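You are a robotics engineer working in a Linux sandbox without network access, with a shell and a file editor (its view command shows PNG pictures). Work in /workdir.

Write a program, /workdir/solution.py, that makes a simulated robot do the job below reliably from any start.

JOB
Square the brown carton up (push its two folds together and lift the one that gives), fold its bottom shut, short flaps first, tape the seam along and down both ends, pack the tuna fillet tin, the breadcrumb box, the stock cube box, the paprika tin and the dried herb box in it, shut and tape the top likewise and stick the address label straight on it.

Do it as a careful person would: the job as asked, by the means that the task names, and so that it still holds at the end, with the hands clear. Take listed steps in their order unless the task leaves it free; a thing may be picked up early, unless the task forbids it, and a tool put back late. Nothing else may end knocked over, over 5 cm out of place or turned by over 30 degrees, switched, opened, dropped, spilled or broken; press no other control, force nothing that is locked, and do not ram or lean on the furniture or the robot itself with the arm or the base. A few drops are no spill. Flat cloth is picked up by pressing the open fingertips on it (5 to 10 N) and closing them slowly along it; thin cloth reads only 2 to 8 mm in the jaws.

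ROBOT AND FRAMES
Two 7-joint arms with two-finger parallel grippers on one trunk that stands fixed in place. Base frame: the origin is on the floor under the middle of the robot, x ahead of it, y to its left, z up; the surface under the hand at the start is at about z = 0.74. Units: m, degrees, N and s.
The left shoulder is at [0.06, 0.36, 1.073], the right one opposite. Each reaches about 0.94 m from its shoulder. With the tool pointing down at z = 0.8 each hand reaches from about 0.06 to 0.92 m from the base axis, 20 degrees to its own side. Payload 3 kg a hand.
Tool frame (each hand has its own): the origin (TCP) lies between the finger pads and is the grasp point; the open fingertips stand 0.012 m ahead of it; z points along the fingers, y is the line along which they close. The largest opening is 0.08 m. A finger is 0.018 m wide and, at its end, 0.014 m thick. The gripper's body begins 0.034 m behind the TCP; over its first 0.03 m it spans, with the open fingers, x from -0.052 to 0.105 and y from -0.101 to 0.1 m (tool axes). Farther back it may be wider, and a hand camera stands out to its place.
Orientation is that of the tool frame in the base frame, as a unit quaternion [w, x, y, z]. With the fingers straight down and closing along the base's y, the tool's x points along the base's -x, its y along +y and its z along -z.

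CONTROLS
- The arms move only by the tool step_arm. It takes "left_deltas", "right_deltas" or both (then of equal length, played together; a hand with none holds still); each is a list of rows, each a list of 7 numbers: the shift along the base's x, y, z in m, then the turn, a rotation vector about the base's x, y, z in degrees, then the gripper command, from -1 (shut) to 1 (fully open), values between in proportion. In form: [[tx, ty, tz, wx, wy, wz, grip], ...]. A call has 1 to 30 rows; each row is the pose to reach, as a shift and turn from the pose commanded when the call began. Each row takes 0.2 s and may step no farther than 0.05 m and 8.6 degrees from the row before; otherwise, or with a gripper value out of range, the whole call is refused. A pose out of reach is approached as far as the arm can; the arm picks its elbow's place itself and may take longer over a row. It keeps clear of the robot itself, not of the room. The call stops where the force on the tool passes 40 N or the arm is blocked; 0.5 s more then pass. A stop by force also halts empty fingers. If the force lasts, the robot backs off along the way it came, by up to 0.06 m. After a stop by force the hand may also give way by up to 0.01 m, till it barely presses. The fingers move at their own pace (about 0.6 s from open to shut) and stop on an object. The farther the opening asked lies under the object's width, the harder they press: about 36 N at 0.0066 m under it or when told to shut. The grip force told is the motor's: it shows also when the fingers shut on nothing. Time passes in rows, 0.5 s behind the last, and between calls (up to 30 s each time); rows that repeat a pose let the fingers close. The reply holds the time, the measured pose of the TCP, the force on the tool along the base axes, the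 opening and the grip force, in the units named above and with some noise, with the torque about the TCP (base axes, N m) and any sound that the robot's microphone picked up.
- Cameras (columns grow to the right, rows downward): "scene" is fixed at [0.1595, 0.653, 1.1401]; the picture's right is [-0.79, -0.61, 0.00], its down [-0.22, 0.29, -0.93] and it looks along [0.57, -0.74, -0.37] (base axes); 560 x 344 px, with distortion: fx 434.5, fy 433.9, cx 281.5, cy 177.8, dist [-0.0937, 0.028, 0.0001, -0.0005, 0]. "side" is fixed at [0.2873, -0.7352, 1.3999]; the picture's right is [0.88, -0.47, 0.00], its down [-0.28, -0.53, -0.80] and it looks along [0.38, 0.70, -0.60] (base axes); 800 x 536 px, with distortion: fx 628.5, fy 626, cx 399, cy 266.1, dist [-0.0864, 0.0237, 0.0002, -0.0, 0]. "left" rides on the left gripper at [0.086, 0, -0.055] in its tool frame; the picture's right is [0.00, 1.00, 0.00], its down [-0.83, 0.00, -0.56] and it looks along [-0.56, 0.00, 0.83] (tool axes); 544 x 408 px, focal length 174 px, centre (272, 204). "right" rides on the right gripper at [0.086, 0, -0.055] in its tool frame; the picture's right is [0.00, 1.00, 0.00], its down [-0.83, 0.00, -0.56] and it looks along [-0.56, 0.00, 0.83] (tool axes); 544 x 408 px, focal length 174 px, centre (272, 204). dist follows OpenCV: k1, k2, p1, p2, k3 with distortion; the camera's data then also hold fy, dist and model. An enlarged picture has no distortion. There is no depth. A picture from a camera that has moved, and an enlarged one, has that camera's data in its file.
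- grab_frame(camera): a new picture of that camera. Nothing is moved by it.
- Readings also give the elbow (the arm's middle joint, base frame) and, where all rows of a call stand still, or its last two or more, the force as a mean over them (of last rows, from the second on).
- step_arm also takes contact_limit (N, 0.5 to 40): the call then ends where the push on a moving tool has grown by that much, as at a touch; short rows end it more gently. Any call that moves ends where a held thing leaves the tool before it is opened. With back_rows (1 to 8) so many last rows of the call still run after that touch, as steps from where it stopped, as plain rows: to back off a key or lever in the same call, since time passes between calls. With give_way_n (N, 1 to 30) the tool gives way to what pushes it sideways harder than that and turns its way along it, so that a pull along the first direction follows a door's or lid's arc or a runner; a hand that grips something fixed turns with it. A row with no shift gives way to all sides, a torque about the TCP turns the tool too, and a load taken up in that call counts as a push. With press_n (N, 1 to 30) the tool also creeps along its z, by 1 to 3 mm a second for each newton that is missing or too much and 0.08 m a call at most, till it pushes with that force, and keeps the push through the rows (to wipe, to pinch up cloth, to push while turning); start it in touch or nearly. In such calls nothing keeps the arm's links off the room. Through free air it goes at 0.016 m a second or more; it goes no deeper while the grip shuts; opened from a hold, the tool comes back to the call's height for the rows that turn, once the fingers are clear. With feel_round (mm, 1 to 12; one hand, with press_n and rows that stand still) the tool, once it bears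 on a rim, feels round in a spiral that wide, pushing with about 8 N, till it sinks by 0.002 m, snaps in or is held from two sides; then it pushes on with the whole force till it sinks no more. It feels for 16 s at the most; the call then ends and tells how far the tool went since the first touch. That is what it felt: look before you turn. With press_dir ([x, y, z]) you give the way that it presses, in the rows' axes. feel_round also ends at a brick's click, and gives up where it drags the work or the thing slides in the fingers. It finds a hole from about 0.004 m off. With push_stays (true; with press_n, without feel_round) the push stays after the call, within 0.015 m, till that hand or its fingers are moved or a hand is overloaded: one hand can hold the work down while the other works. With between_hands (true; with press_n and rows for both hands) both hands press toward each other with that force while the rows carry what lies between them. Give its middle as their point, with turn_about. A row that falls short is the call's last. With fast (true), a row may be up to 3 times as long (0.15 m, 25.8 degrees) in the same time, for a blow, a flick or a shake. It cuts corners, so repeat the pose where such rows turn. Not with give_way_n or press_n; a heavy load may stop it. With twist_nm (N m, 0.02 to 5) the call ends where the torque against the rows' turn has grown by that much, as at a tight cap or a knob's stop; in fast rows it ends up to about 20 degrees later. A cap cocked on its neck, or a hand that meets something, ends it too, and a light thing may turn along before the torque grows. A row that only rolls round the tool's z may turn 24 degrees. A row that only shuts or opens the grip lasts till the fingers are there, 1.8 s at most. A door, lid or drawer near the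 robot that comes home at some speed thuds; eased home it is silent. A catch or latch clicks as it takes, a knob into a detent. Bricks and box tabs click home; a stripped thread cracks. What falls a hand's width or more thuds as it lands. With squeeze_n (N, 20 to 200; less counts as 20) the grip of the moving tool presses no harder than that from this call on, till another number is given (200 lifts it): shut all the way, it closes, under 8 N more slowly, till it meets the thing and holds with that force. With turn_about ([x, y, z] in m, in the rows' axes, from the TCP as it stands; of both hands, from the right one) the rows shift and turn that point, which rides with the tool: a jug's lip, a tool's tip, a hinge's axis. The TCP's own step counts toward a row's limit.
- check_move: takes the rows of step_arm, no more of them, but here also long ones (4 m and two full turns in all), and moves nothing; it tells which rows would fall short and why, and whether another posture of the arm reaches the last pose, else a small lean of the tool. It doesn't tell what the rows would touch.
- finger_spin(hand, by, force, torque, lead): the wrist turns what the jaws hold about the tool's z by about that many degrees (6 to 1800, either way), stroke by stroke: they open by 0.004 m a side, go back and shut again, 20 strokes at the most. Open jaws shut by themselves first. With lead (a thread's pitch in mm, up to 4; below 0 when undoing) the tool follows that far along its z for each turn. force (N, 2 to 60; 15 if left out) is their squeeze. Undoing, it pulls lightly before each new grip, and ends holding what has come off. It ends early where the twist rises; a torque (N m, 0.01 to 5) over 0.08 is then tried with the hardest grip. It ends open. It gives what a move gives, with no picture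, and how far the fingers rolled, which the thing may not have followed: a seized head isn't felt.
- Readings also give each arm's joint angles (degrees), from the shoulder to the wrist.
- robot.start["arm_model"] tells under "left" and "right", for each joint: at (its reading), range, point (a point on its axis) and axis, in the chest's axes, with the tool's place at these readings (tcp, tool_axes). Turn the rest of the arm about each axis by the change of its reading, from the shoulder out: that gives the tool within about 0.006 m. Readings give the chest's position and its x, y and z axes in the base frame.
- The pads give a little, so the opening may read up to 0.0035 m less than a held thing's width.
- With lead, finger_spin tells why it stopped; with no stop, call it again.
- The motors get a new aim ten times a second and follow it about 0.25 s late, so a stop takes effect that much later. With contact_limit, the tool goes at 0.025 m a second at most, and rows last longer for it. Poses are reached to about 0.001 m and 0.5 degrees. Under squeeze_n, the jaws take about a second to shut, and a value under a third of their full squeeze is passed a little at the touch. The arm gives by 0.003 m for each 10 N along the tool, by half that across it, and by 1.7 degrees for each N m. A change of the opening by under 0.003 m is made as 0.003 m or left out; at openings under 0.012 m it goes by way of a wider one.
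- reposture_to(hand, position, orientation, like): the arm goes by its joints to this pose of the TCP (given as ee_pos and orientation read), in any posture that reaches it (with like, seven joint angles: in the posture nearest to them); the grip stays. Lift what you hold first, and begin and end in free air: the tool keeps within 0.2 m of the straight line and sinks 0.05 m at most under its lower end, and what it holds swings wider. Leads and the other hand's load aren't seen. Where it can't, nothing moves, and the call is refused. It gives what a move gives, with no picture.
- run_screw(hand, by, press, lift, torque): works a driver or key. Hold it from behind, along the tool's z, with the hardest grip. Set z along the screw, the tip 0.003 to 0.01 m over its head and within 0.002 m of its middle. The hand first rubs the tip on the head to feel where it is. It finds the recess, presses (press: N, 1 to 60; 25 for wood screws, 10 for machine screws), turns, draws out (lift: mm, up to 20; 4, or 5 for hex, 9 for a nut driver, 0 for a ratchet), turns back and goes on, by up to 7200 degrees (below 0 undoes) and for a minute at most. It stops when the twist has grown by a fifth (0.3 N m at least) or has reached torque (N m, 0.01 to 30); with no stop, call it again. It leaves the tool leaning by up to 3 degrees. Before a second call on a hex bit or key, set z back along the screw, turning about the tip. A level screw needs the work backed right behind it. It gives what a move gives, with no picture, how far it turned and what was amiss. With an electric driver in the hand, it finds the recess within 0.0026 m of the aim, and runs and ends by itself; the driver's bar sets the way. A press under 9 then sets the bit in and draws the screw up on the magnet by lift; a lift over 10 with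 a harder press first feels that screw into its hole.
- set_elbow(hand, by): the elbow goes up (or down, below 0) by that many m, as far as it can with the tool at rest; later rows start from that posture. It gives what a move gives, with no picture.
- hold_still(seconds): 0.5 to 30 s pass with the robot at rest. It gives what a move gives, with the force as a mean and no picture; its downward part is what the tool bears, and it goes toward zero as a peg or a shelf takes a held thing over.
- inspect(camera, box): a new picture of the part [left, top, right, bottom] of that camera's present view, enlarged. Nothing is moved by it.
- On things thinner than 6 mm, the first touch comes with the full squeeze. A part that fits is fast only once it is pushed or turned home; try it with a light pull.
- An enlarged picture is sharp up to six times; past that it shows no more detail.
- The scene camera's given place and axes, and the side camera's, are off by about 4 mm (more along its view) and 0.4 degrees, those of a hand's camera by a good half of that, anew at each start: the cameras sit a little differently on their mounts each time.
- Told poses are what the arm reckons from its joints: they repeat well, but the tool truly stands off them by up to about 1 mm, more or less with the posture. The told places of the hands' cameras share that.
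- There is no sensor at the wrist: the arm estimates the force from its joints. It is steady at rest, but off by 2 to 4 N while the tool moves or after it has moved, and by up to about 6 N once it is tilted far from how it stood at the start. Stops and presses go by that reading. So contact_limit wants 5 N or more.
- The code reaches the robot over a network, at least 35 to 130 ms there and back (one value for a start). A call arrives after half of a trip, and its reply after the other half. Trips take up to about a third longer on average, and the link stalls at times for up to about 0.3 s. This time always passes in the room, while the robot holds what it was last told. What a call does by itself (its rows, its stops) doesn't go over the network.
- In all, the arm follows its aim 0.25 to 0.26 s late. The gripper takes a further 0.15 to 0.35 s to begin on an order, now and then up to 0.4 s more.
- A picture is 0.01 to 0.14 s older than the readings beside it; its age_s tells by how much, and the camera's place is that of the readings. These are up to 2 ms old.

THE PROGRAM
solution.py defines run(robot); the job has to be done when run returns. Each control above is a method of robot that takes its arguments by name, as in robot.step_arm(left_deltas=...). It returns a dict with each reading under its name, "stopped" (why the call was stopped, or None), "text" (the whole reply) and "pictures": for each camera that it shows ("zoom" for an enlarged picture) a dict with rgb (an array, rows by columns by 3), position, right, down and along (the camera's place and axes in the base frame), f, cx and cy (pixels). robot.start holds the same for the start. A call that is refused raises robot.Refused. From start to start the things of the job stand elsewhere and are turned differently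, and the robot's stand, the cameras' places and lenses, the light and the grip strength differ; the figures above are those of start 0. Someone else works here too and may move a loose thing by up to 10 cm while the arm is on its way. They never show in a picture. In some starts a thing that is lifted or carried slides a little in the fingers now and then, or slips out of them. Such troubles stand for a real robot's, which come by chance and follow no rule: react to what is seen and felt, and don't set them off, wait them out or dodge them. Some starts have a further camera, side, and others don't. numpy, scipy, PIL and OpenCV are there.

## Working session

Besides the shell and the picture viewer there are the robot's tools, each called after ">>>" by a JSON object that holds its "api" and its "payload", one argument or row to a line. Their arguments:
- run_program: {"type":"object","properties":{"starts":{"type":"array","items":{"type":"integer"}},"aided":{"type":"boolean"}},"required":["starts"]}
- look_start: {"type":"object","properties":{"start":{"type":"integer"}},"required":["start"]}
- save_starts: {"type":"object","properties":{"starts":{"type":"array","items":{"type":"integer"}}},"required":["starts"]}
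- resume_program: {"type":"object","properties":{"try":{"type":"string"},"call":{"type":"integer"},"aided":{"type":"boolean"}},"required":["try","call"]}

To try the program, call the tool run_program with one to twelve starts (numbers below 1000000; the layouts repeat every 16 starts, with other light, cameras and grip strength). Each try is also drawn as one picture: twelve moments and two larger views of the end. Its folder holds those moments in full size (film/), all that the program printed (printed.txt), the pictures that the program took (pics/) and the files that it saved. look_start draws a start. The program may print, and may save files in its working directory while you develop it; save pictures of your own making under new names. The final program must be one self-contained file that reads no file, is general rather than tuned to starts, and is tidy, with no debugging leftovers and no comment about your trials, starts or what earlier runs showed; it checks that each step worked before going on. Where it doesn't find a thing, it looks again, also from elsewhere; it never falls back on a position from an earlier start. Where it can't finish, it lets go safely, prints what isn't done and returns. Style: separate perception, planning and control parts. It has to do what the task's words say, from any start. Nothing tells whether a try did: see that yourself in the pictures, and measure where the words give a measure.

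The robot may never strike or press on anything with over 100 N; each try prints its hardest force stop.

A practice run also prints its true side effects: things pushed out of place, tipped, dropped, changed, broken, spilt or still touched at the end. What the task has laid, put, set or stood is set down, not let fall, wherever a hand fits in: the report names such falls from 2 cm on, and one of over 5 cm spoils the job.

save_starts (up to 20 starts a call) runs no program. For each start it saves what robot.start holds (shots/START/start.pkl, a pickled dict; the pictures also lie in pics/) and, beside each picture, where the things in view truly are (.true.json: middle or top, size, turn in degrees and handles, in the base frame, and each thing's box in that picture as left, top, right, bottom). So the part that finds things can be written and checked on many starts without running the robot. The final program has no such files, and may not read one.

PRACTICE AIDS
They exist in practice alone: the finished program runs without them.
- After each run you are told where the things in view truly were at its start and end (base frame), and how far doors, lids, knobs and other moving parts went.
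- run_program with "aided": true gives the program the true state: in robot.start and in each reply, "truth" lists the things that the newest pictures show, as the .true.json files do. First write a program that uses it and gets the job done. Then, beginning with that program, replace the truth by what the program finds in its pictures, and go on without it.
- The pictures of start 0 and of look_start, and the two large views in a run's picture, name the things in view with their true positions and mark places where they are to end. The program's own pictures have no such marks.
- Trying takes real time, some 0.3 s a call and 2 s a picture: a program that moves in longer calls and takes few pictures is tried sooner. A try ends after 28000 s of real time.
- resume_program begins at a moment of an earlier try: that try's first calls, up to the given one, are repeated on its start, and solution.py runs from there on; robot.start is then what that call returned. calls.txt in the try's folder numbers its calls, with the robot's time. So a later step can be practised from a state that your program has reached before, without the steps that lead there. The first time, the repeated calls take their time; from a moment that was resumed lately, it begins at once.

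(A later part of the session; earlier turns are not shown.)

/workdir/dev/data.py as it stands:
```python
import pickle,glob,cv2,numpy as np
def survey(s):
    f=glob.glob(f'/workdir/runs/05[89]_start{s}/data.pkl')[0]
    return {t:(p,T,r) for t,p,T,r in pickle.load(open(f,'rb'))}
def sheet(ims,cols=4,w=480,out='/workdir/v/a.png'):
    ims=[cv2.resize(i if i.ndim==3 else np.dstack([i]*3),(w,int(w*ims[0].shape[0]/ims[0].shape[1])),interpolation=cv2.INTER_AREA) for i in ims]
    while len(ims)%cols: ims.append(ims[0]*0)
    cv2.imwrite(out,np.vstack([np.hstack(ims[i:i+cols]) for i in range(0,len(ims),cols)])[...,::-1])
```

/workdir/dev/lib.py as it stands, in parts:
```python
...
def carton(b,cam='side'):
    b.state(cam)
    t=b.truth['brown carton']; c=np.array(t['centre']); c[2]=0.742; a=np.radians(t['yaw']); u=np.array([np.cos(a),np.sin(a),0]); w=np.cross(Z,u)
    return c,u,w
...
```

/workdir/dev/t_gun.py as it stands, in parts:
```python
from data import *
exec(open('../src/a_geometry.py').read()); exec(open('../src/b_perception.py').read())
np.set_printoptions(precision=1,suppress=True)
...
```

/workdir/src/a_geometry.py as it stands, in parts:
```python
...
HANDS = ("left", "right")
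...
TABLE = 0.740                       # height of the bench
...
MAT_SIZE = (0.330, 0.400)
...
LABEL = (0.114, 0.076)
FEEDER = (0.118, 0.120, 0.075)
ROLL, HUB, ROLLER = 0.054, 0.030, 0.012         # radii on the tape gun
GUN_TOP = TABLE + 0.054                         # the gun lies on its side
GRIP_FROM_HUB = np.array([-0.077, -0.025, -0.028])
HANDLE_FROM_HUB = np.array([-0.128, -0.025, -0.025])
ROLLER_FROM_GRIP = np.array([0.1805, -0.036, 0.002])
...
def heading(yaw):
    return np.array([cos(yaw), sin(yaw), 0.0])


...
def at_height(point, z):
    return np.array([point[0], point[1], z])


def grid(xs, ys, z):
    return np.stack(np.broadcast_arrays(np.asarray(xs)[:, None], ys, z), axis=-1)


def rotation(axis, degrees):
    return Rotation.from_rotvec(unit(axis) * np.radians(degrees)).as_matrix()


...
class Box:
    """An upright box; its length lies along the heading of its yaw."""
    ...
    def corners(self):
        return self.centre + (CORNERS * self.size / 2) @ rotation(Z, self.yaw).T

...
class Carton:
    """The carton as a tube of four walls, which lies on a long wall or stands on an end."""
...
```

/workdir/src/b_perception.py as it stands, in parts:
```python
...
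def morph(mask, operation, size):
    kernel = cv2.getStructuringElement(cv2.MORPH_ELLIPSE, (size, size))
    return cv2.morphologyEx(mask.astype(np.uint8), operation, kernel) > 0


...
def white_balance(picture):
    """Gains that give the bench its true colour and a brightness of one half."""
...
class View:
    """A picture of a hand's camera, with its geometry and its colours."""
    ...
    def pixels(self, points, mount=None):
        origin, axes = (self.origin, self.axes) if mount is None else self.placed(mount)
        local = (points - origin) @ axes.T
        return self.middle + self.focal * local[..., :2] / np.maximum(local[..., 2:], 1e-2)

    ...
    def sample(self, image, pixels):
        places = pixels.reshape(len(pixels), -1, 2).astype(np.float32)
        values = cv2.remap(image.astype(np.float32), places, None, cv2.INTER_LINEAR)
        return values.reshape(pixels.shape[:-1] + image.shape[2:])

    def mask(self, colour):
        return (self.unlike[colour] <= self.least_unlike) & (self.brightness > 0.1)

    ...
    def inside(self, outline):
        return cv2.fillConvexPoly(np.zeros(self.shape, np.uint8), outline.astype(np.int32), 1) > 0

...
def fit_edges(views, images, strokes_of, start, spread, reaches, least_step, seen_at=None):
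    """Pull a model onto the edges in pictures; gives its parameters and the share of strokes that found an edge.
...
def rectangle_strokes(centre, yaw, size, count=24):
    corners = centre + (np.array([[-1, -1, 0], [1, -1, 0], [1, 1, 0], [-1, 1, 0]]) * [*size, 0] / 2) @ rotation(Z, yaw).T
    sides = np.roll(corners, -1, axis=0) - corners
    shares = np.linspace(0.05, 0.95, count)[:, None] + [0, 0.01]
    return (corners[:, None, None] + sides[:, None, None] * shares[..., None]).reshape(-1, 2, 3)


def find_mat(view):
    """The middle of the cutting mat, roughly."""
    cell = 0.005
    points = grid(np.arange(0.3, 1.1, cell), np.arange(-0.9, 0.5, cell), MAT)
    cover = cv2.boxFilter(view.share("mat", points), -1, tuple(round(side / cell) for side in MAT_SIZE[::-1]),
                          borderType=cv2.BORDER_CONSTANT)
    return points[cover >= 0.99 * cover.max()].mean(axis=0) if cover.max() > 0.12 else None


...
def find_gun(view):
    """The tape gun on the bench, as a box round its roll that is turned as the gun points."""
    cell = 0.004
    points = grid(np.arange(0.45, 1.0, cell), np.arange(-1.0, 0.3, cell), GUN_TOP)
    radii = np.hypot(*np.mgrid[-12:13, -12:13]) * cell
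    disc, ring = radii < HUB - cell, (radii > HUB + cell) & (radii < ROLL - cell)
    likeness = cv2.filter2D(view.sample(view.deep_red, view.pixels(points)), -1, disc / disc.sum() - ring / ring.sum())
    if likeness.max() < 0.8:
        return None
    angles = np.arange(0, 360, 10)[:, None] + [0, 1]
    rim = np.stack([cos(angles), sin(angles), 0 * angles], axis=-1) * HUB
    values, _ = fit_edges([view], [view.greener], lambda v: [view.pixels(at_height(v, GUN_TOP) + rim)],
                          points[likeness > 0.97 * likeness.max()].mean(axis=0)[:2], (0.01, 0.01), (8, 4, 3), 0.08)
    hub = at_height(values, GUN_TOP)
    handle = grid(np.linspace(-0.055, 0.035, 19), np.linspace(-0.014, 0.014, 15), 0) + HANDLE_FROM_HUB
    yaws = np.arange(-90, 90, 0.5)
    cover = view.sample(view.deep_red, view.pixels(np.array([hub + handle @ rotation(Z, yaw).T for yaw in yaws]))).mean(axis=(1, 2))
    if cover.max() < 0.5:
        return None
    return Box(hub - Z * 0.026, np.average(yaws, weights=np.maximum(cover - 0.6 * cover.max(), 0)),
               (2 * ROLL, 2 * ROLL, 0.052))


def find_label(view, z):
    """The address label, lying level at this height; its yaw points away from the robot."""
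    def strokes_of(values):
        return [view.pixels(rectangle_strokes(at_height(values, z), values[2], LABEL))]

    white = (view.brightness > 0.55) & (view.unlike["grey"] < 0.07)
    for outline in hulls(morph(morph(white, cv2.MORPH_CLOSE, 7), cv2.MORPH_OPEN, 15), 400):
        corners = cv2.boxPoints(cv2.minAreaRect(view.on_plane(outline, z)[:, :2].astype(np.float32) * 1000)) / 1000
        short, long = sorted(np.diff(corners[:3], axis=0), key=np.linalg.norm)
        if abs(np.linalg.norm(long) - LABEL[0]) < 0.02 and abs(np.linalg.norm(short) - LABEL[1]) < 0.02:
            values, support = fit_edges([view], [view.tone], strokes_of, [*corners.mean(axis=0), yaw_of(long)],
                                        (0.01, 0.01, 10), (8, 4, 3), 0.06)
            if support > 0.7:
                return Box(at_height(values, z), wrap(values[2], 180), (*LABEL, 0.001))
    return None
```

View /workdir/v/a.png

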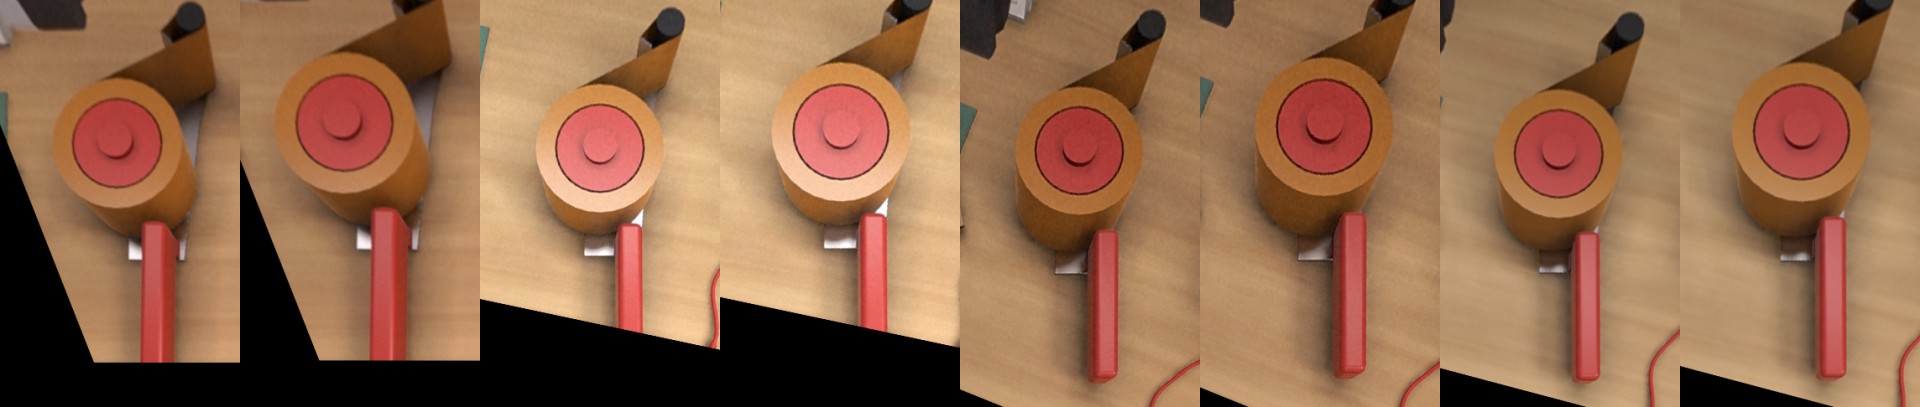

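```bash
cd /workdir; python - <<'E'
s=open('src/a_geometry.py').read()
s=s.replace("ROLL, HUB, ROLLER = 0.054, 0.030, 0.012         # radii","ROLL, HUB, ROLLER = 0.054, 0.0368, 0.012        # radii")
s=s.replace("GUN_TOP = TABLE + 0.054 ","GUN_TOP = TABLE + 0.050 ")
s=s.replace("GRIP_FROM_HUB = np.array([-0.077, -0.025, -0.028])","GRIP_FROM_HUB = np.array([-0.077, -0.025, -0.024])")
s=s.replace("HANDLE_FROM_HUB = np.array([-0.128, -0.025, -0.025])","HANDLE_FROM_HUB = np.array([-0.128, -0.025, -0.021])")
s=s.replace("FEEDER = (0.118, 0.120, 0.075)","LABEL_HEIGHT = TABLE + 0.075        # on its feeder\nFEEDER = (0.118, 0.120, 0.075)")
open('src/a_geometry.py','w').write(s)
s=open('src/b_perception.py').read()
s=s.replace('''    return Box(hub - Z * 0.026, np.average(yaws, weights=np.maximum(cover - 0.6 * cover.max(), 0)),
               (2 * ROLL, 2 * ROLL, 0.052))''','''    return Gun(hub, np.average(yaws, weights=np.maximum(cover - 0.6 * cover.max(), 0)))''')
s=s.replace('"""The tape gun on the bench, as a box round its roll that is turned as the gun points."""','"""The tape gun on the bench, by the red hub of its roll and its red handle."""')
s=s.replace('''def find_mat(view):''','''Gun = namedtuple("Gun", "hub yaw")


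def find_mat(view):''')
s=s.replace('''            if support > 0.7:
''','''            beside = rectangle_strokes(at_height(values, z), values[2], np.add(LABEL, 0.016))
            if support > 0.6 and view.sample(white, view.pixels(beside)).mean() < 0.2:
''')
s+='''

class Clutter:
    """Whatever else stands on the bench. Its height is not seen, so wide things count as tall."""
    CELL = 0.004

    def __init__(self, view, known):
        self.points = grid(np.arange(0.52, 1.02, self.CELL), view.origin[1] + np.arange(-0.3, 0.35, self.CELL), TABLE)
        other = morph(view.unlike["brown"] > 0.07, cv2.MORPH_OPEN, 3) & ~morph(view.mask("mat"), cv2.MORPH_DILATE, 7)
        for box in known:
            grown = replace(box, size=tuple(np.add(box.size, 0.016)))
            other &= ~view.inside(cv2.convexHull(view.pixels(grown.corners()).astype(np.float32))[:, 0])
        taken = morph(morph(view.sample(other, view.pixels(self.points)) > 0.5, cv2.MORPH_CLOSE, 5), cv2.MORPH_OPEN, 5)
        inward, outward = (cv2.distanceTransform(mask.astype(np.uint8), cv2.DIST_L2, 3) for mask in (taken, ~taken))
        self.gap = (np.minimum(outward, 100) - inward) * self.CELL

    def distance(self, points):
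        cells = np.clip(np.round((points - self.points[0, 0])[..., :2] / self.CELL), 0, np.subtract(self.gap.shape, 1))
        gap = self.gap[cells[..., 0].astype(int), cells[..., 1].astype(int)]
        return np.maximum(gap, points[..., 2] - TABLE - np.maximum(0.056, -gap))


def panel_strokes():
    """Short strokes along the edges of a panel, in its own half-edges, and the two faces that meet at each."""
    strokes, faces = [], []
    for axis, count in ((0, 14), (1, 7)):
        for side, face, place in product((-1, 1), (-1, 1), np.linspace(-0.88, 0.88, count)):
            direction, first, second = np.eye(3)[axis], np.eye(3)[1 - axis] * side, Z * face
            strokes.append([first + second + direction * (place + step) for step in (0, 0.02)])
            faces.append([first, second])
    return np.array(strokes), np.array(faces)


PANEL_STROKES, PANEL_FACES = panel_strokes()


def carton_strokes(carton):
    panels = carton.panels()
    return (panels[:, None, None, 0] + np.einsum("sek,pkd->psed", PANEL_STROKES, panels[:, 1:])).reshape(-1, 2, 3)


def carton_outline(carton, eye):
    """Which of the carton's strokes stand out against something well behind them, seen from this point."""
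    panels, points = carton.panels(), carton_strokes(carton)[:, 0]
    normals = np.einsum("sek,pkd->psed", PANEL_FACES, panels[:, 1:]).reshape(-1, 2, 3)
    normals /= np.linalg.norm(normals, axis=2, keepdims=True)
    rays = (points - eye) / np.linalg.norm(points - eye, axis=1, keepdims=True)
    facing = np.einsum("sed,sd->se", normals, rays)
    outward = normals.sum(axis=1) - rays * facing.sum(axis=1, keepdims=True)
    probes = points + 0.004 * outward / (np.linalg.norm(outward, axis=1, keepdims=True) + 1e-9) + 0.012 * rays
    inverses = np.linalg.inv(panels[:, 1:])
    starts = np.einsum("pd,pdk->pk", eye - panels[:, 0], inverses)[:, None]
    spans = np.einsum("sd,pdk->psk", probes - eye, inverses) + 1e-12
    low, high = (-np.sign(spans) - starts) / spans, (np.sign(spans) - starts) / spans
    blocked = low.max(axis=2) < np.minimum(high.min(axis=2), 1)
    return (facing[:, 0] * facing[:, 1] < 0) & ~blocked.any(axis=0)


def place_carton(views, guess, mat, yaw_range):
    """Where a carton of this shape best covers the brown on the mat and none of the green."""
    shrink, weights = 4, []
    for view in views:
        on_mat = view.inside(cv2.convexHull(view.pixels(Box(mat, 0, (*MAT_SIZE, 0)).corners()).astype(np.float32))[:, 0])
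        weight = on_mat * ((view.mask("brown") | view.mask("orange")) * 1.0 - view.mask("mat"))
        weights.append(cv2.resize(weight, None, fx=1 / shrink, fy=1 / shrink, interpolation=cv2.INTER_AREA))
    panels = guess.panels()
    quads = panels[:, None, 0] + np.array([[-1, -1], [1, -1], [1, 1], [-1, 1]]) @ panels[:, 1:3] - guess.centre

    def cover(move):
        moved = guess.centre + at_height(move, 0) + quads @ rotation(Z, move[2]).T
        total = 0.0
        for view, weight in zip(views, weights):
            canvas = np.zeros(weight.shape, np.uint8)
            for quad in ((view.pixels(moved) + 0.5) / shrink - 0.5) * 16:
                cv2.fillConvexPoly(canvas, quad.astype(np.int32), 1, shift=4)
            total += np.sum(weight * canvas) / weight.size
        return total - 0.02 * np.hypot(*move[:2])

    def climb(move):
        for steps in np.outer((8, 4, 2, 1), (0.002, 0.002, 1)):
            for _ in range(6):
                better = max([move, *(move + np.diag(steps)), *(move - np.diag(steps))], key=cover)
                if better is move:
                    break
                move = better
        return move

    shifts = np.linspace(-0.1, 0.1, 7)
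    moves = sorted(np.array(list(product(shifts, shifts, np.arange(-yaw_range, yaw_range + 1, 15)))), key=cover)
    move = max(map(climb, [np.zeros(3), *moves[-3:]]), key=cover)
    return replace(guess, x=guess.x + move[0], y=guess.y + move[1], yaw=guess.yaw + move[2])


def fit_carton(views, guess, skew_spread, fold_spread):
    """The carton that fits the edges in the pictures, from a close guess; and the share of its outline found."""
    def carton_of(values):
        return replace(guess, x=values[0], y=values[1], yaw=values[2], skew=values[3], flaps=tuple(values[4:]))

    def strokes_of(values):
        strokes = carton_strokes(carton_of(values))
        return [view.pixels(strokes) for view in views]

    values, support = fit_edges(views, [view.tone for view in views], strokes_of,
                                [guess.x, guess.y, guess.yaw, guess.skew, *guess.flaps],
                                [0.01, 0.01, 4, skew_spread, *[fold_spread] * 4], (12, 8, 5, 3), 0.05,
                                lambda values: [carton_outline(carton_of(values), view.origin) for view in views])
    return carton_of(values), support
'''
open('src/b_perception.py','w').write(s)
E
cd dev; cat > t_flat.py <<'E'
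from data import *
from layouts import things
exec(open('../src/a_geometry.py').read()); exec(open('../src/b_perception.py').read())
np.set_printoptions(precision=1,suppress=True)
import time
ims=[]
for s in range(16):
    D=survey(s); G={h:white_balance(D['wide_'+h][0]) for h in HANDS}; V=lambda t,h,m=np.zeros(6):View(D[t][0],G[h],m)
    mat=find_mat(V('wide_right','right')); v=V('flat','right'); t=D['flat'][1]['brown carton']; c=np.array(t['centre'])+heading(t['yaw'])*0.075
    t0=time.time(); g=place_carton([v],Carton(mat[0],mat[1],-90,2,lying=True),mat,45); t1=time.time()
    f,su=fit_carton([v],g,0.1,0.1); t2=time.time()
    print(s,(g.centre-c)[:2]*1000,round(g.yaw-t['yaw'],1),(f.centre-c)[:2]*1000,round(f.yaw-t['yaw'],1),round(su,2),round(t1-t0,2),round(t2-t1,2))
    im=v.picture['rgb'].copy()
    for p in v.pixels(carton_strokes(f)[carton_outline(f,v.origin),0]): cv2.circle(im,tuple(np.round(p).astype(int)),1,(255,0,255),-1)
    if s<8: ims.append(im)
sheet(ims,4,500)
E
python t_flat.py
```

```text
0 [2.9 0.4] 0.0 [2.3 1.1] 0.2 0.69 0.04 0.13
1 [ 1.8 -0.4] 0.0 [ 1.  -0.2] -0.4 0.99 0.04 0.13
2 [-0.   0.1] 0.0 [-1.4 -0.6] -0.3 0.88 0.04 0.11
3 [-2.6 -1.5] 0.0 [-3.6  0.1] -0.3 0.79 0.04 0.12
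4 [-0.2  0.7] 0.0 [-2.2  1.2] -0.3 0.76 0.04 0.13
5 [1.4 2.4] 1.0 [-0.6  3.4] 0.3 0.9 0.04 0.12
6 [ 1.5 -1.1] 0.0 [1.5 0.4] 0.5 0.78 0.04 0.13
7 [-0.4  2.5] 0.0 [-1.   4.2] 0.0 0.84 0.04 0.12
8 [-5.  -0.5] 0.0 [-4.7 -0.9] -0.7 0.81 0.04 0.12
9 [ 1.3 -4.5] 0.0 [-0.6 -4.2] -0.0 0.89 0.04 0.12
10 [0.3 0.3] 0.0 [-1.6 -0.4] -0.0 0.82 0.04 0.12
11 [ 2.1 -4.6] 0.0 [ 0.2 -3.3] 0.0 0.82 0.04 0.12
12 [-0.7  1.9] -1.0 [-0.6  3.2] -0.9 0.71 0.04 0.12
13 [-1.4 -0.4] 0.0 [-2.7 -0.5] 0.0 0.53 0.04 0.12
14 [0.  0.5] 0.0 [0.5 2.4] 0.1 0.71 0.04 0.12
15 [1.5 0.2] 0.0 [ 0.1 -0.1] -0.3 0.85 0.04 0.12
```

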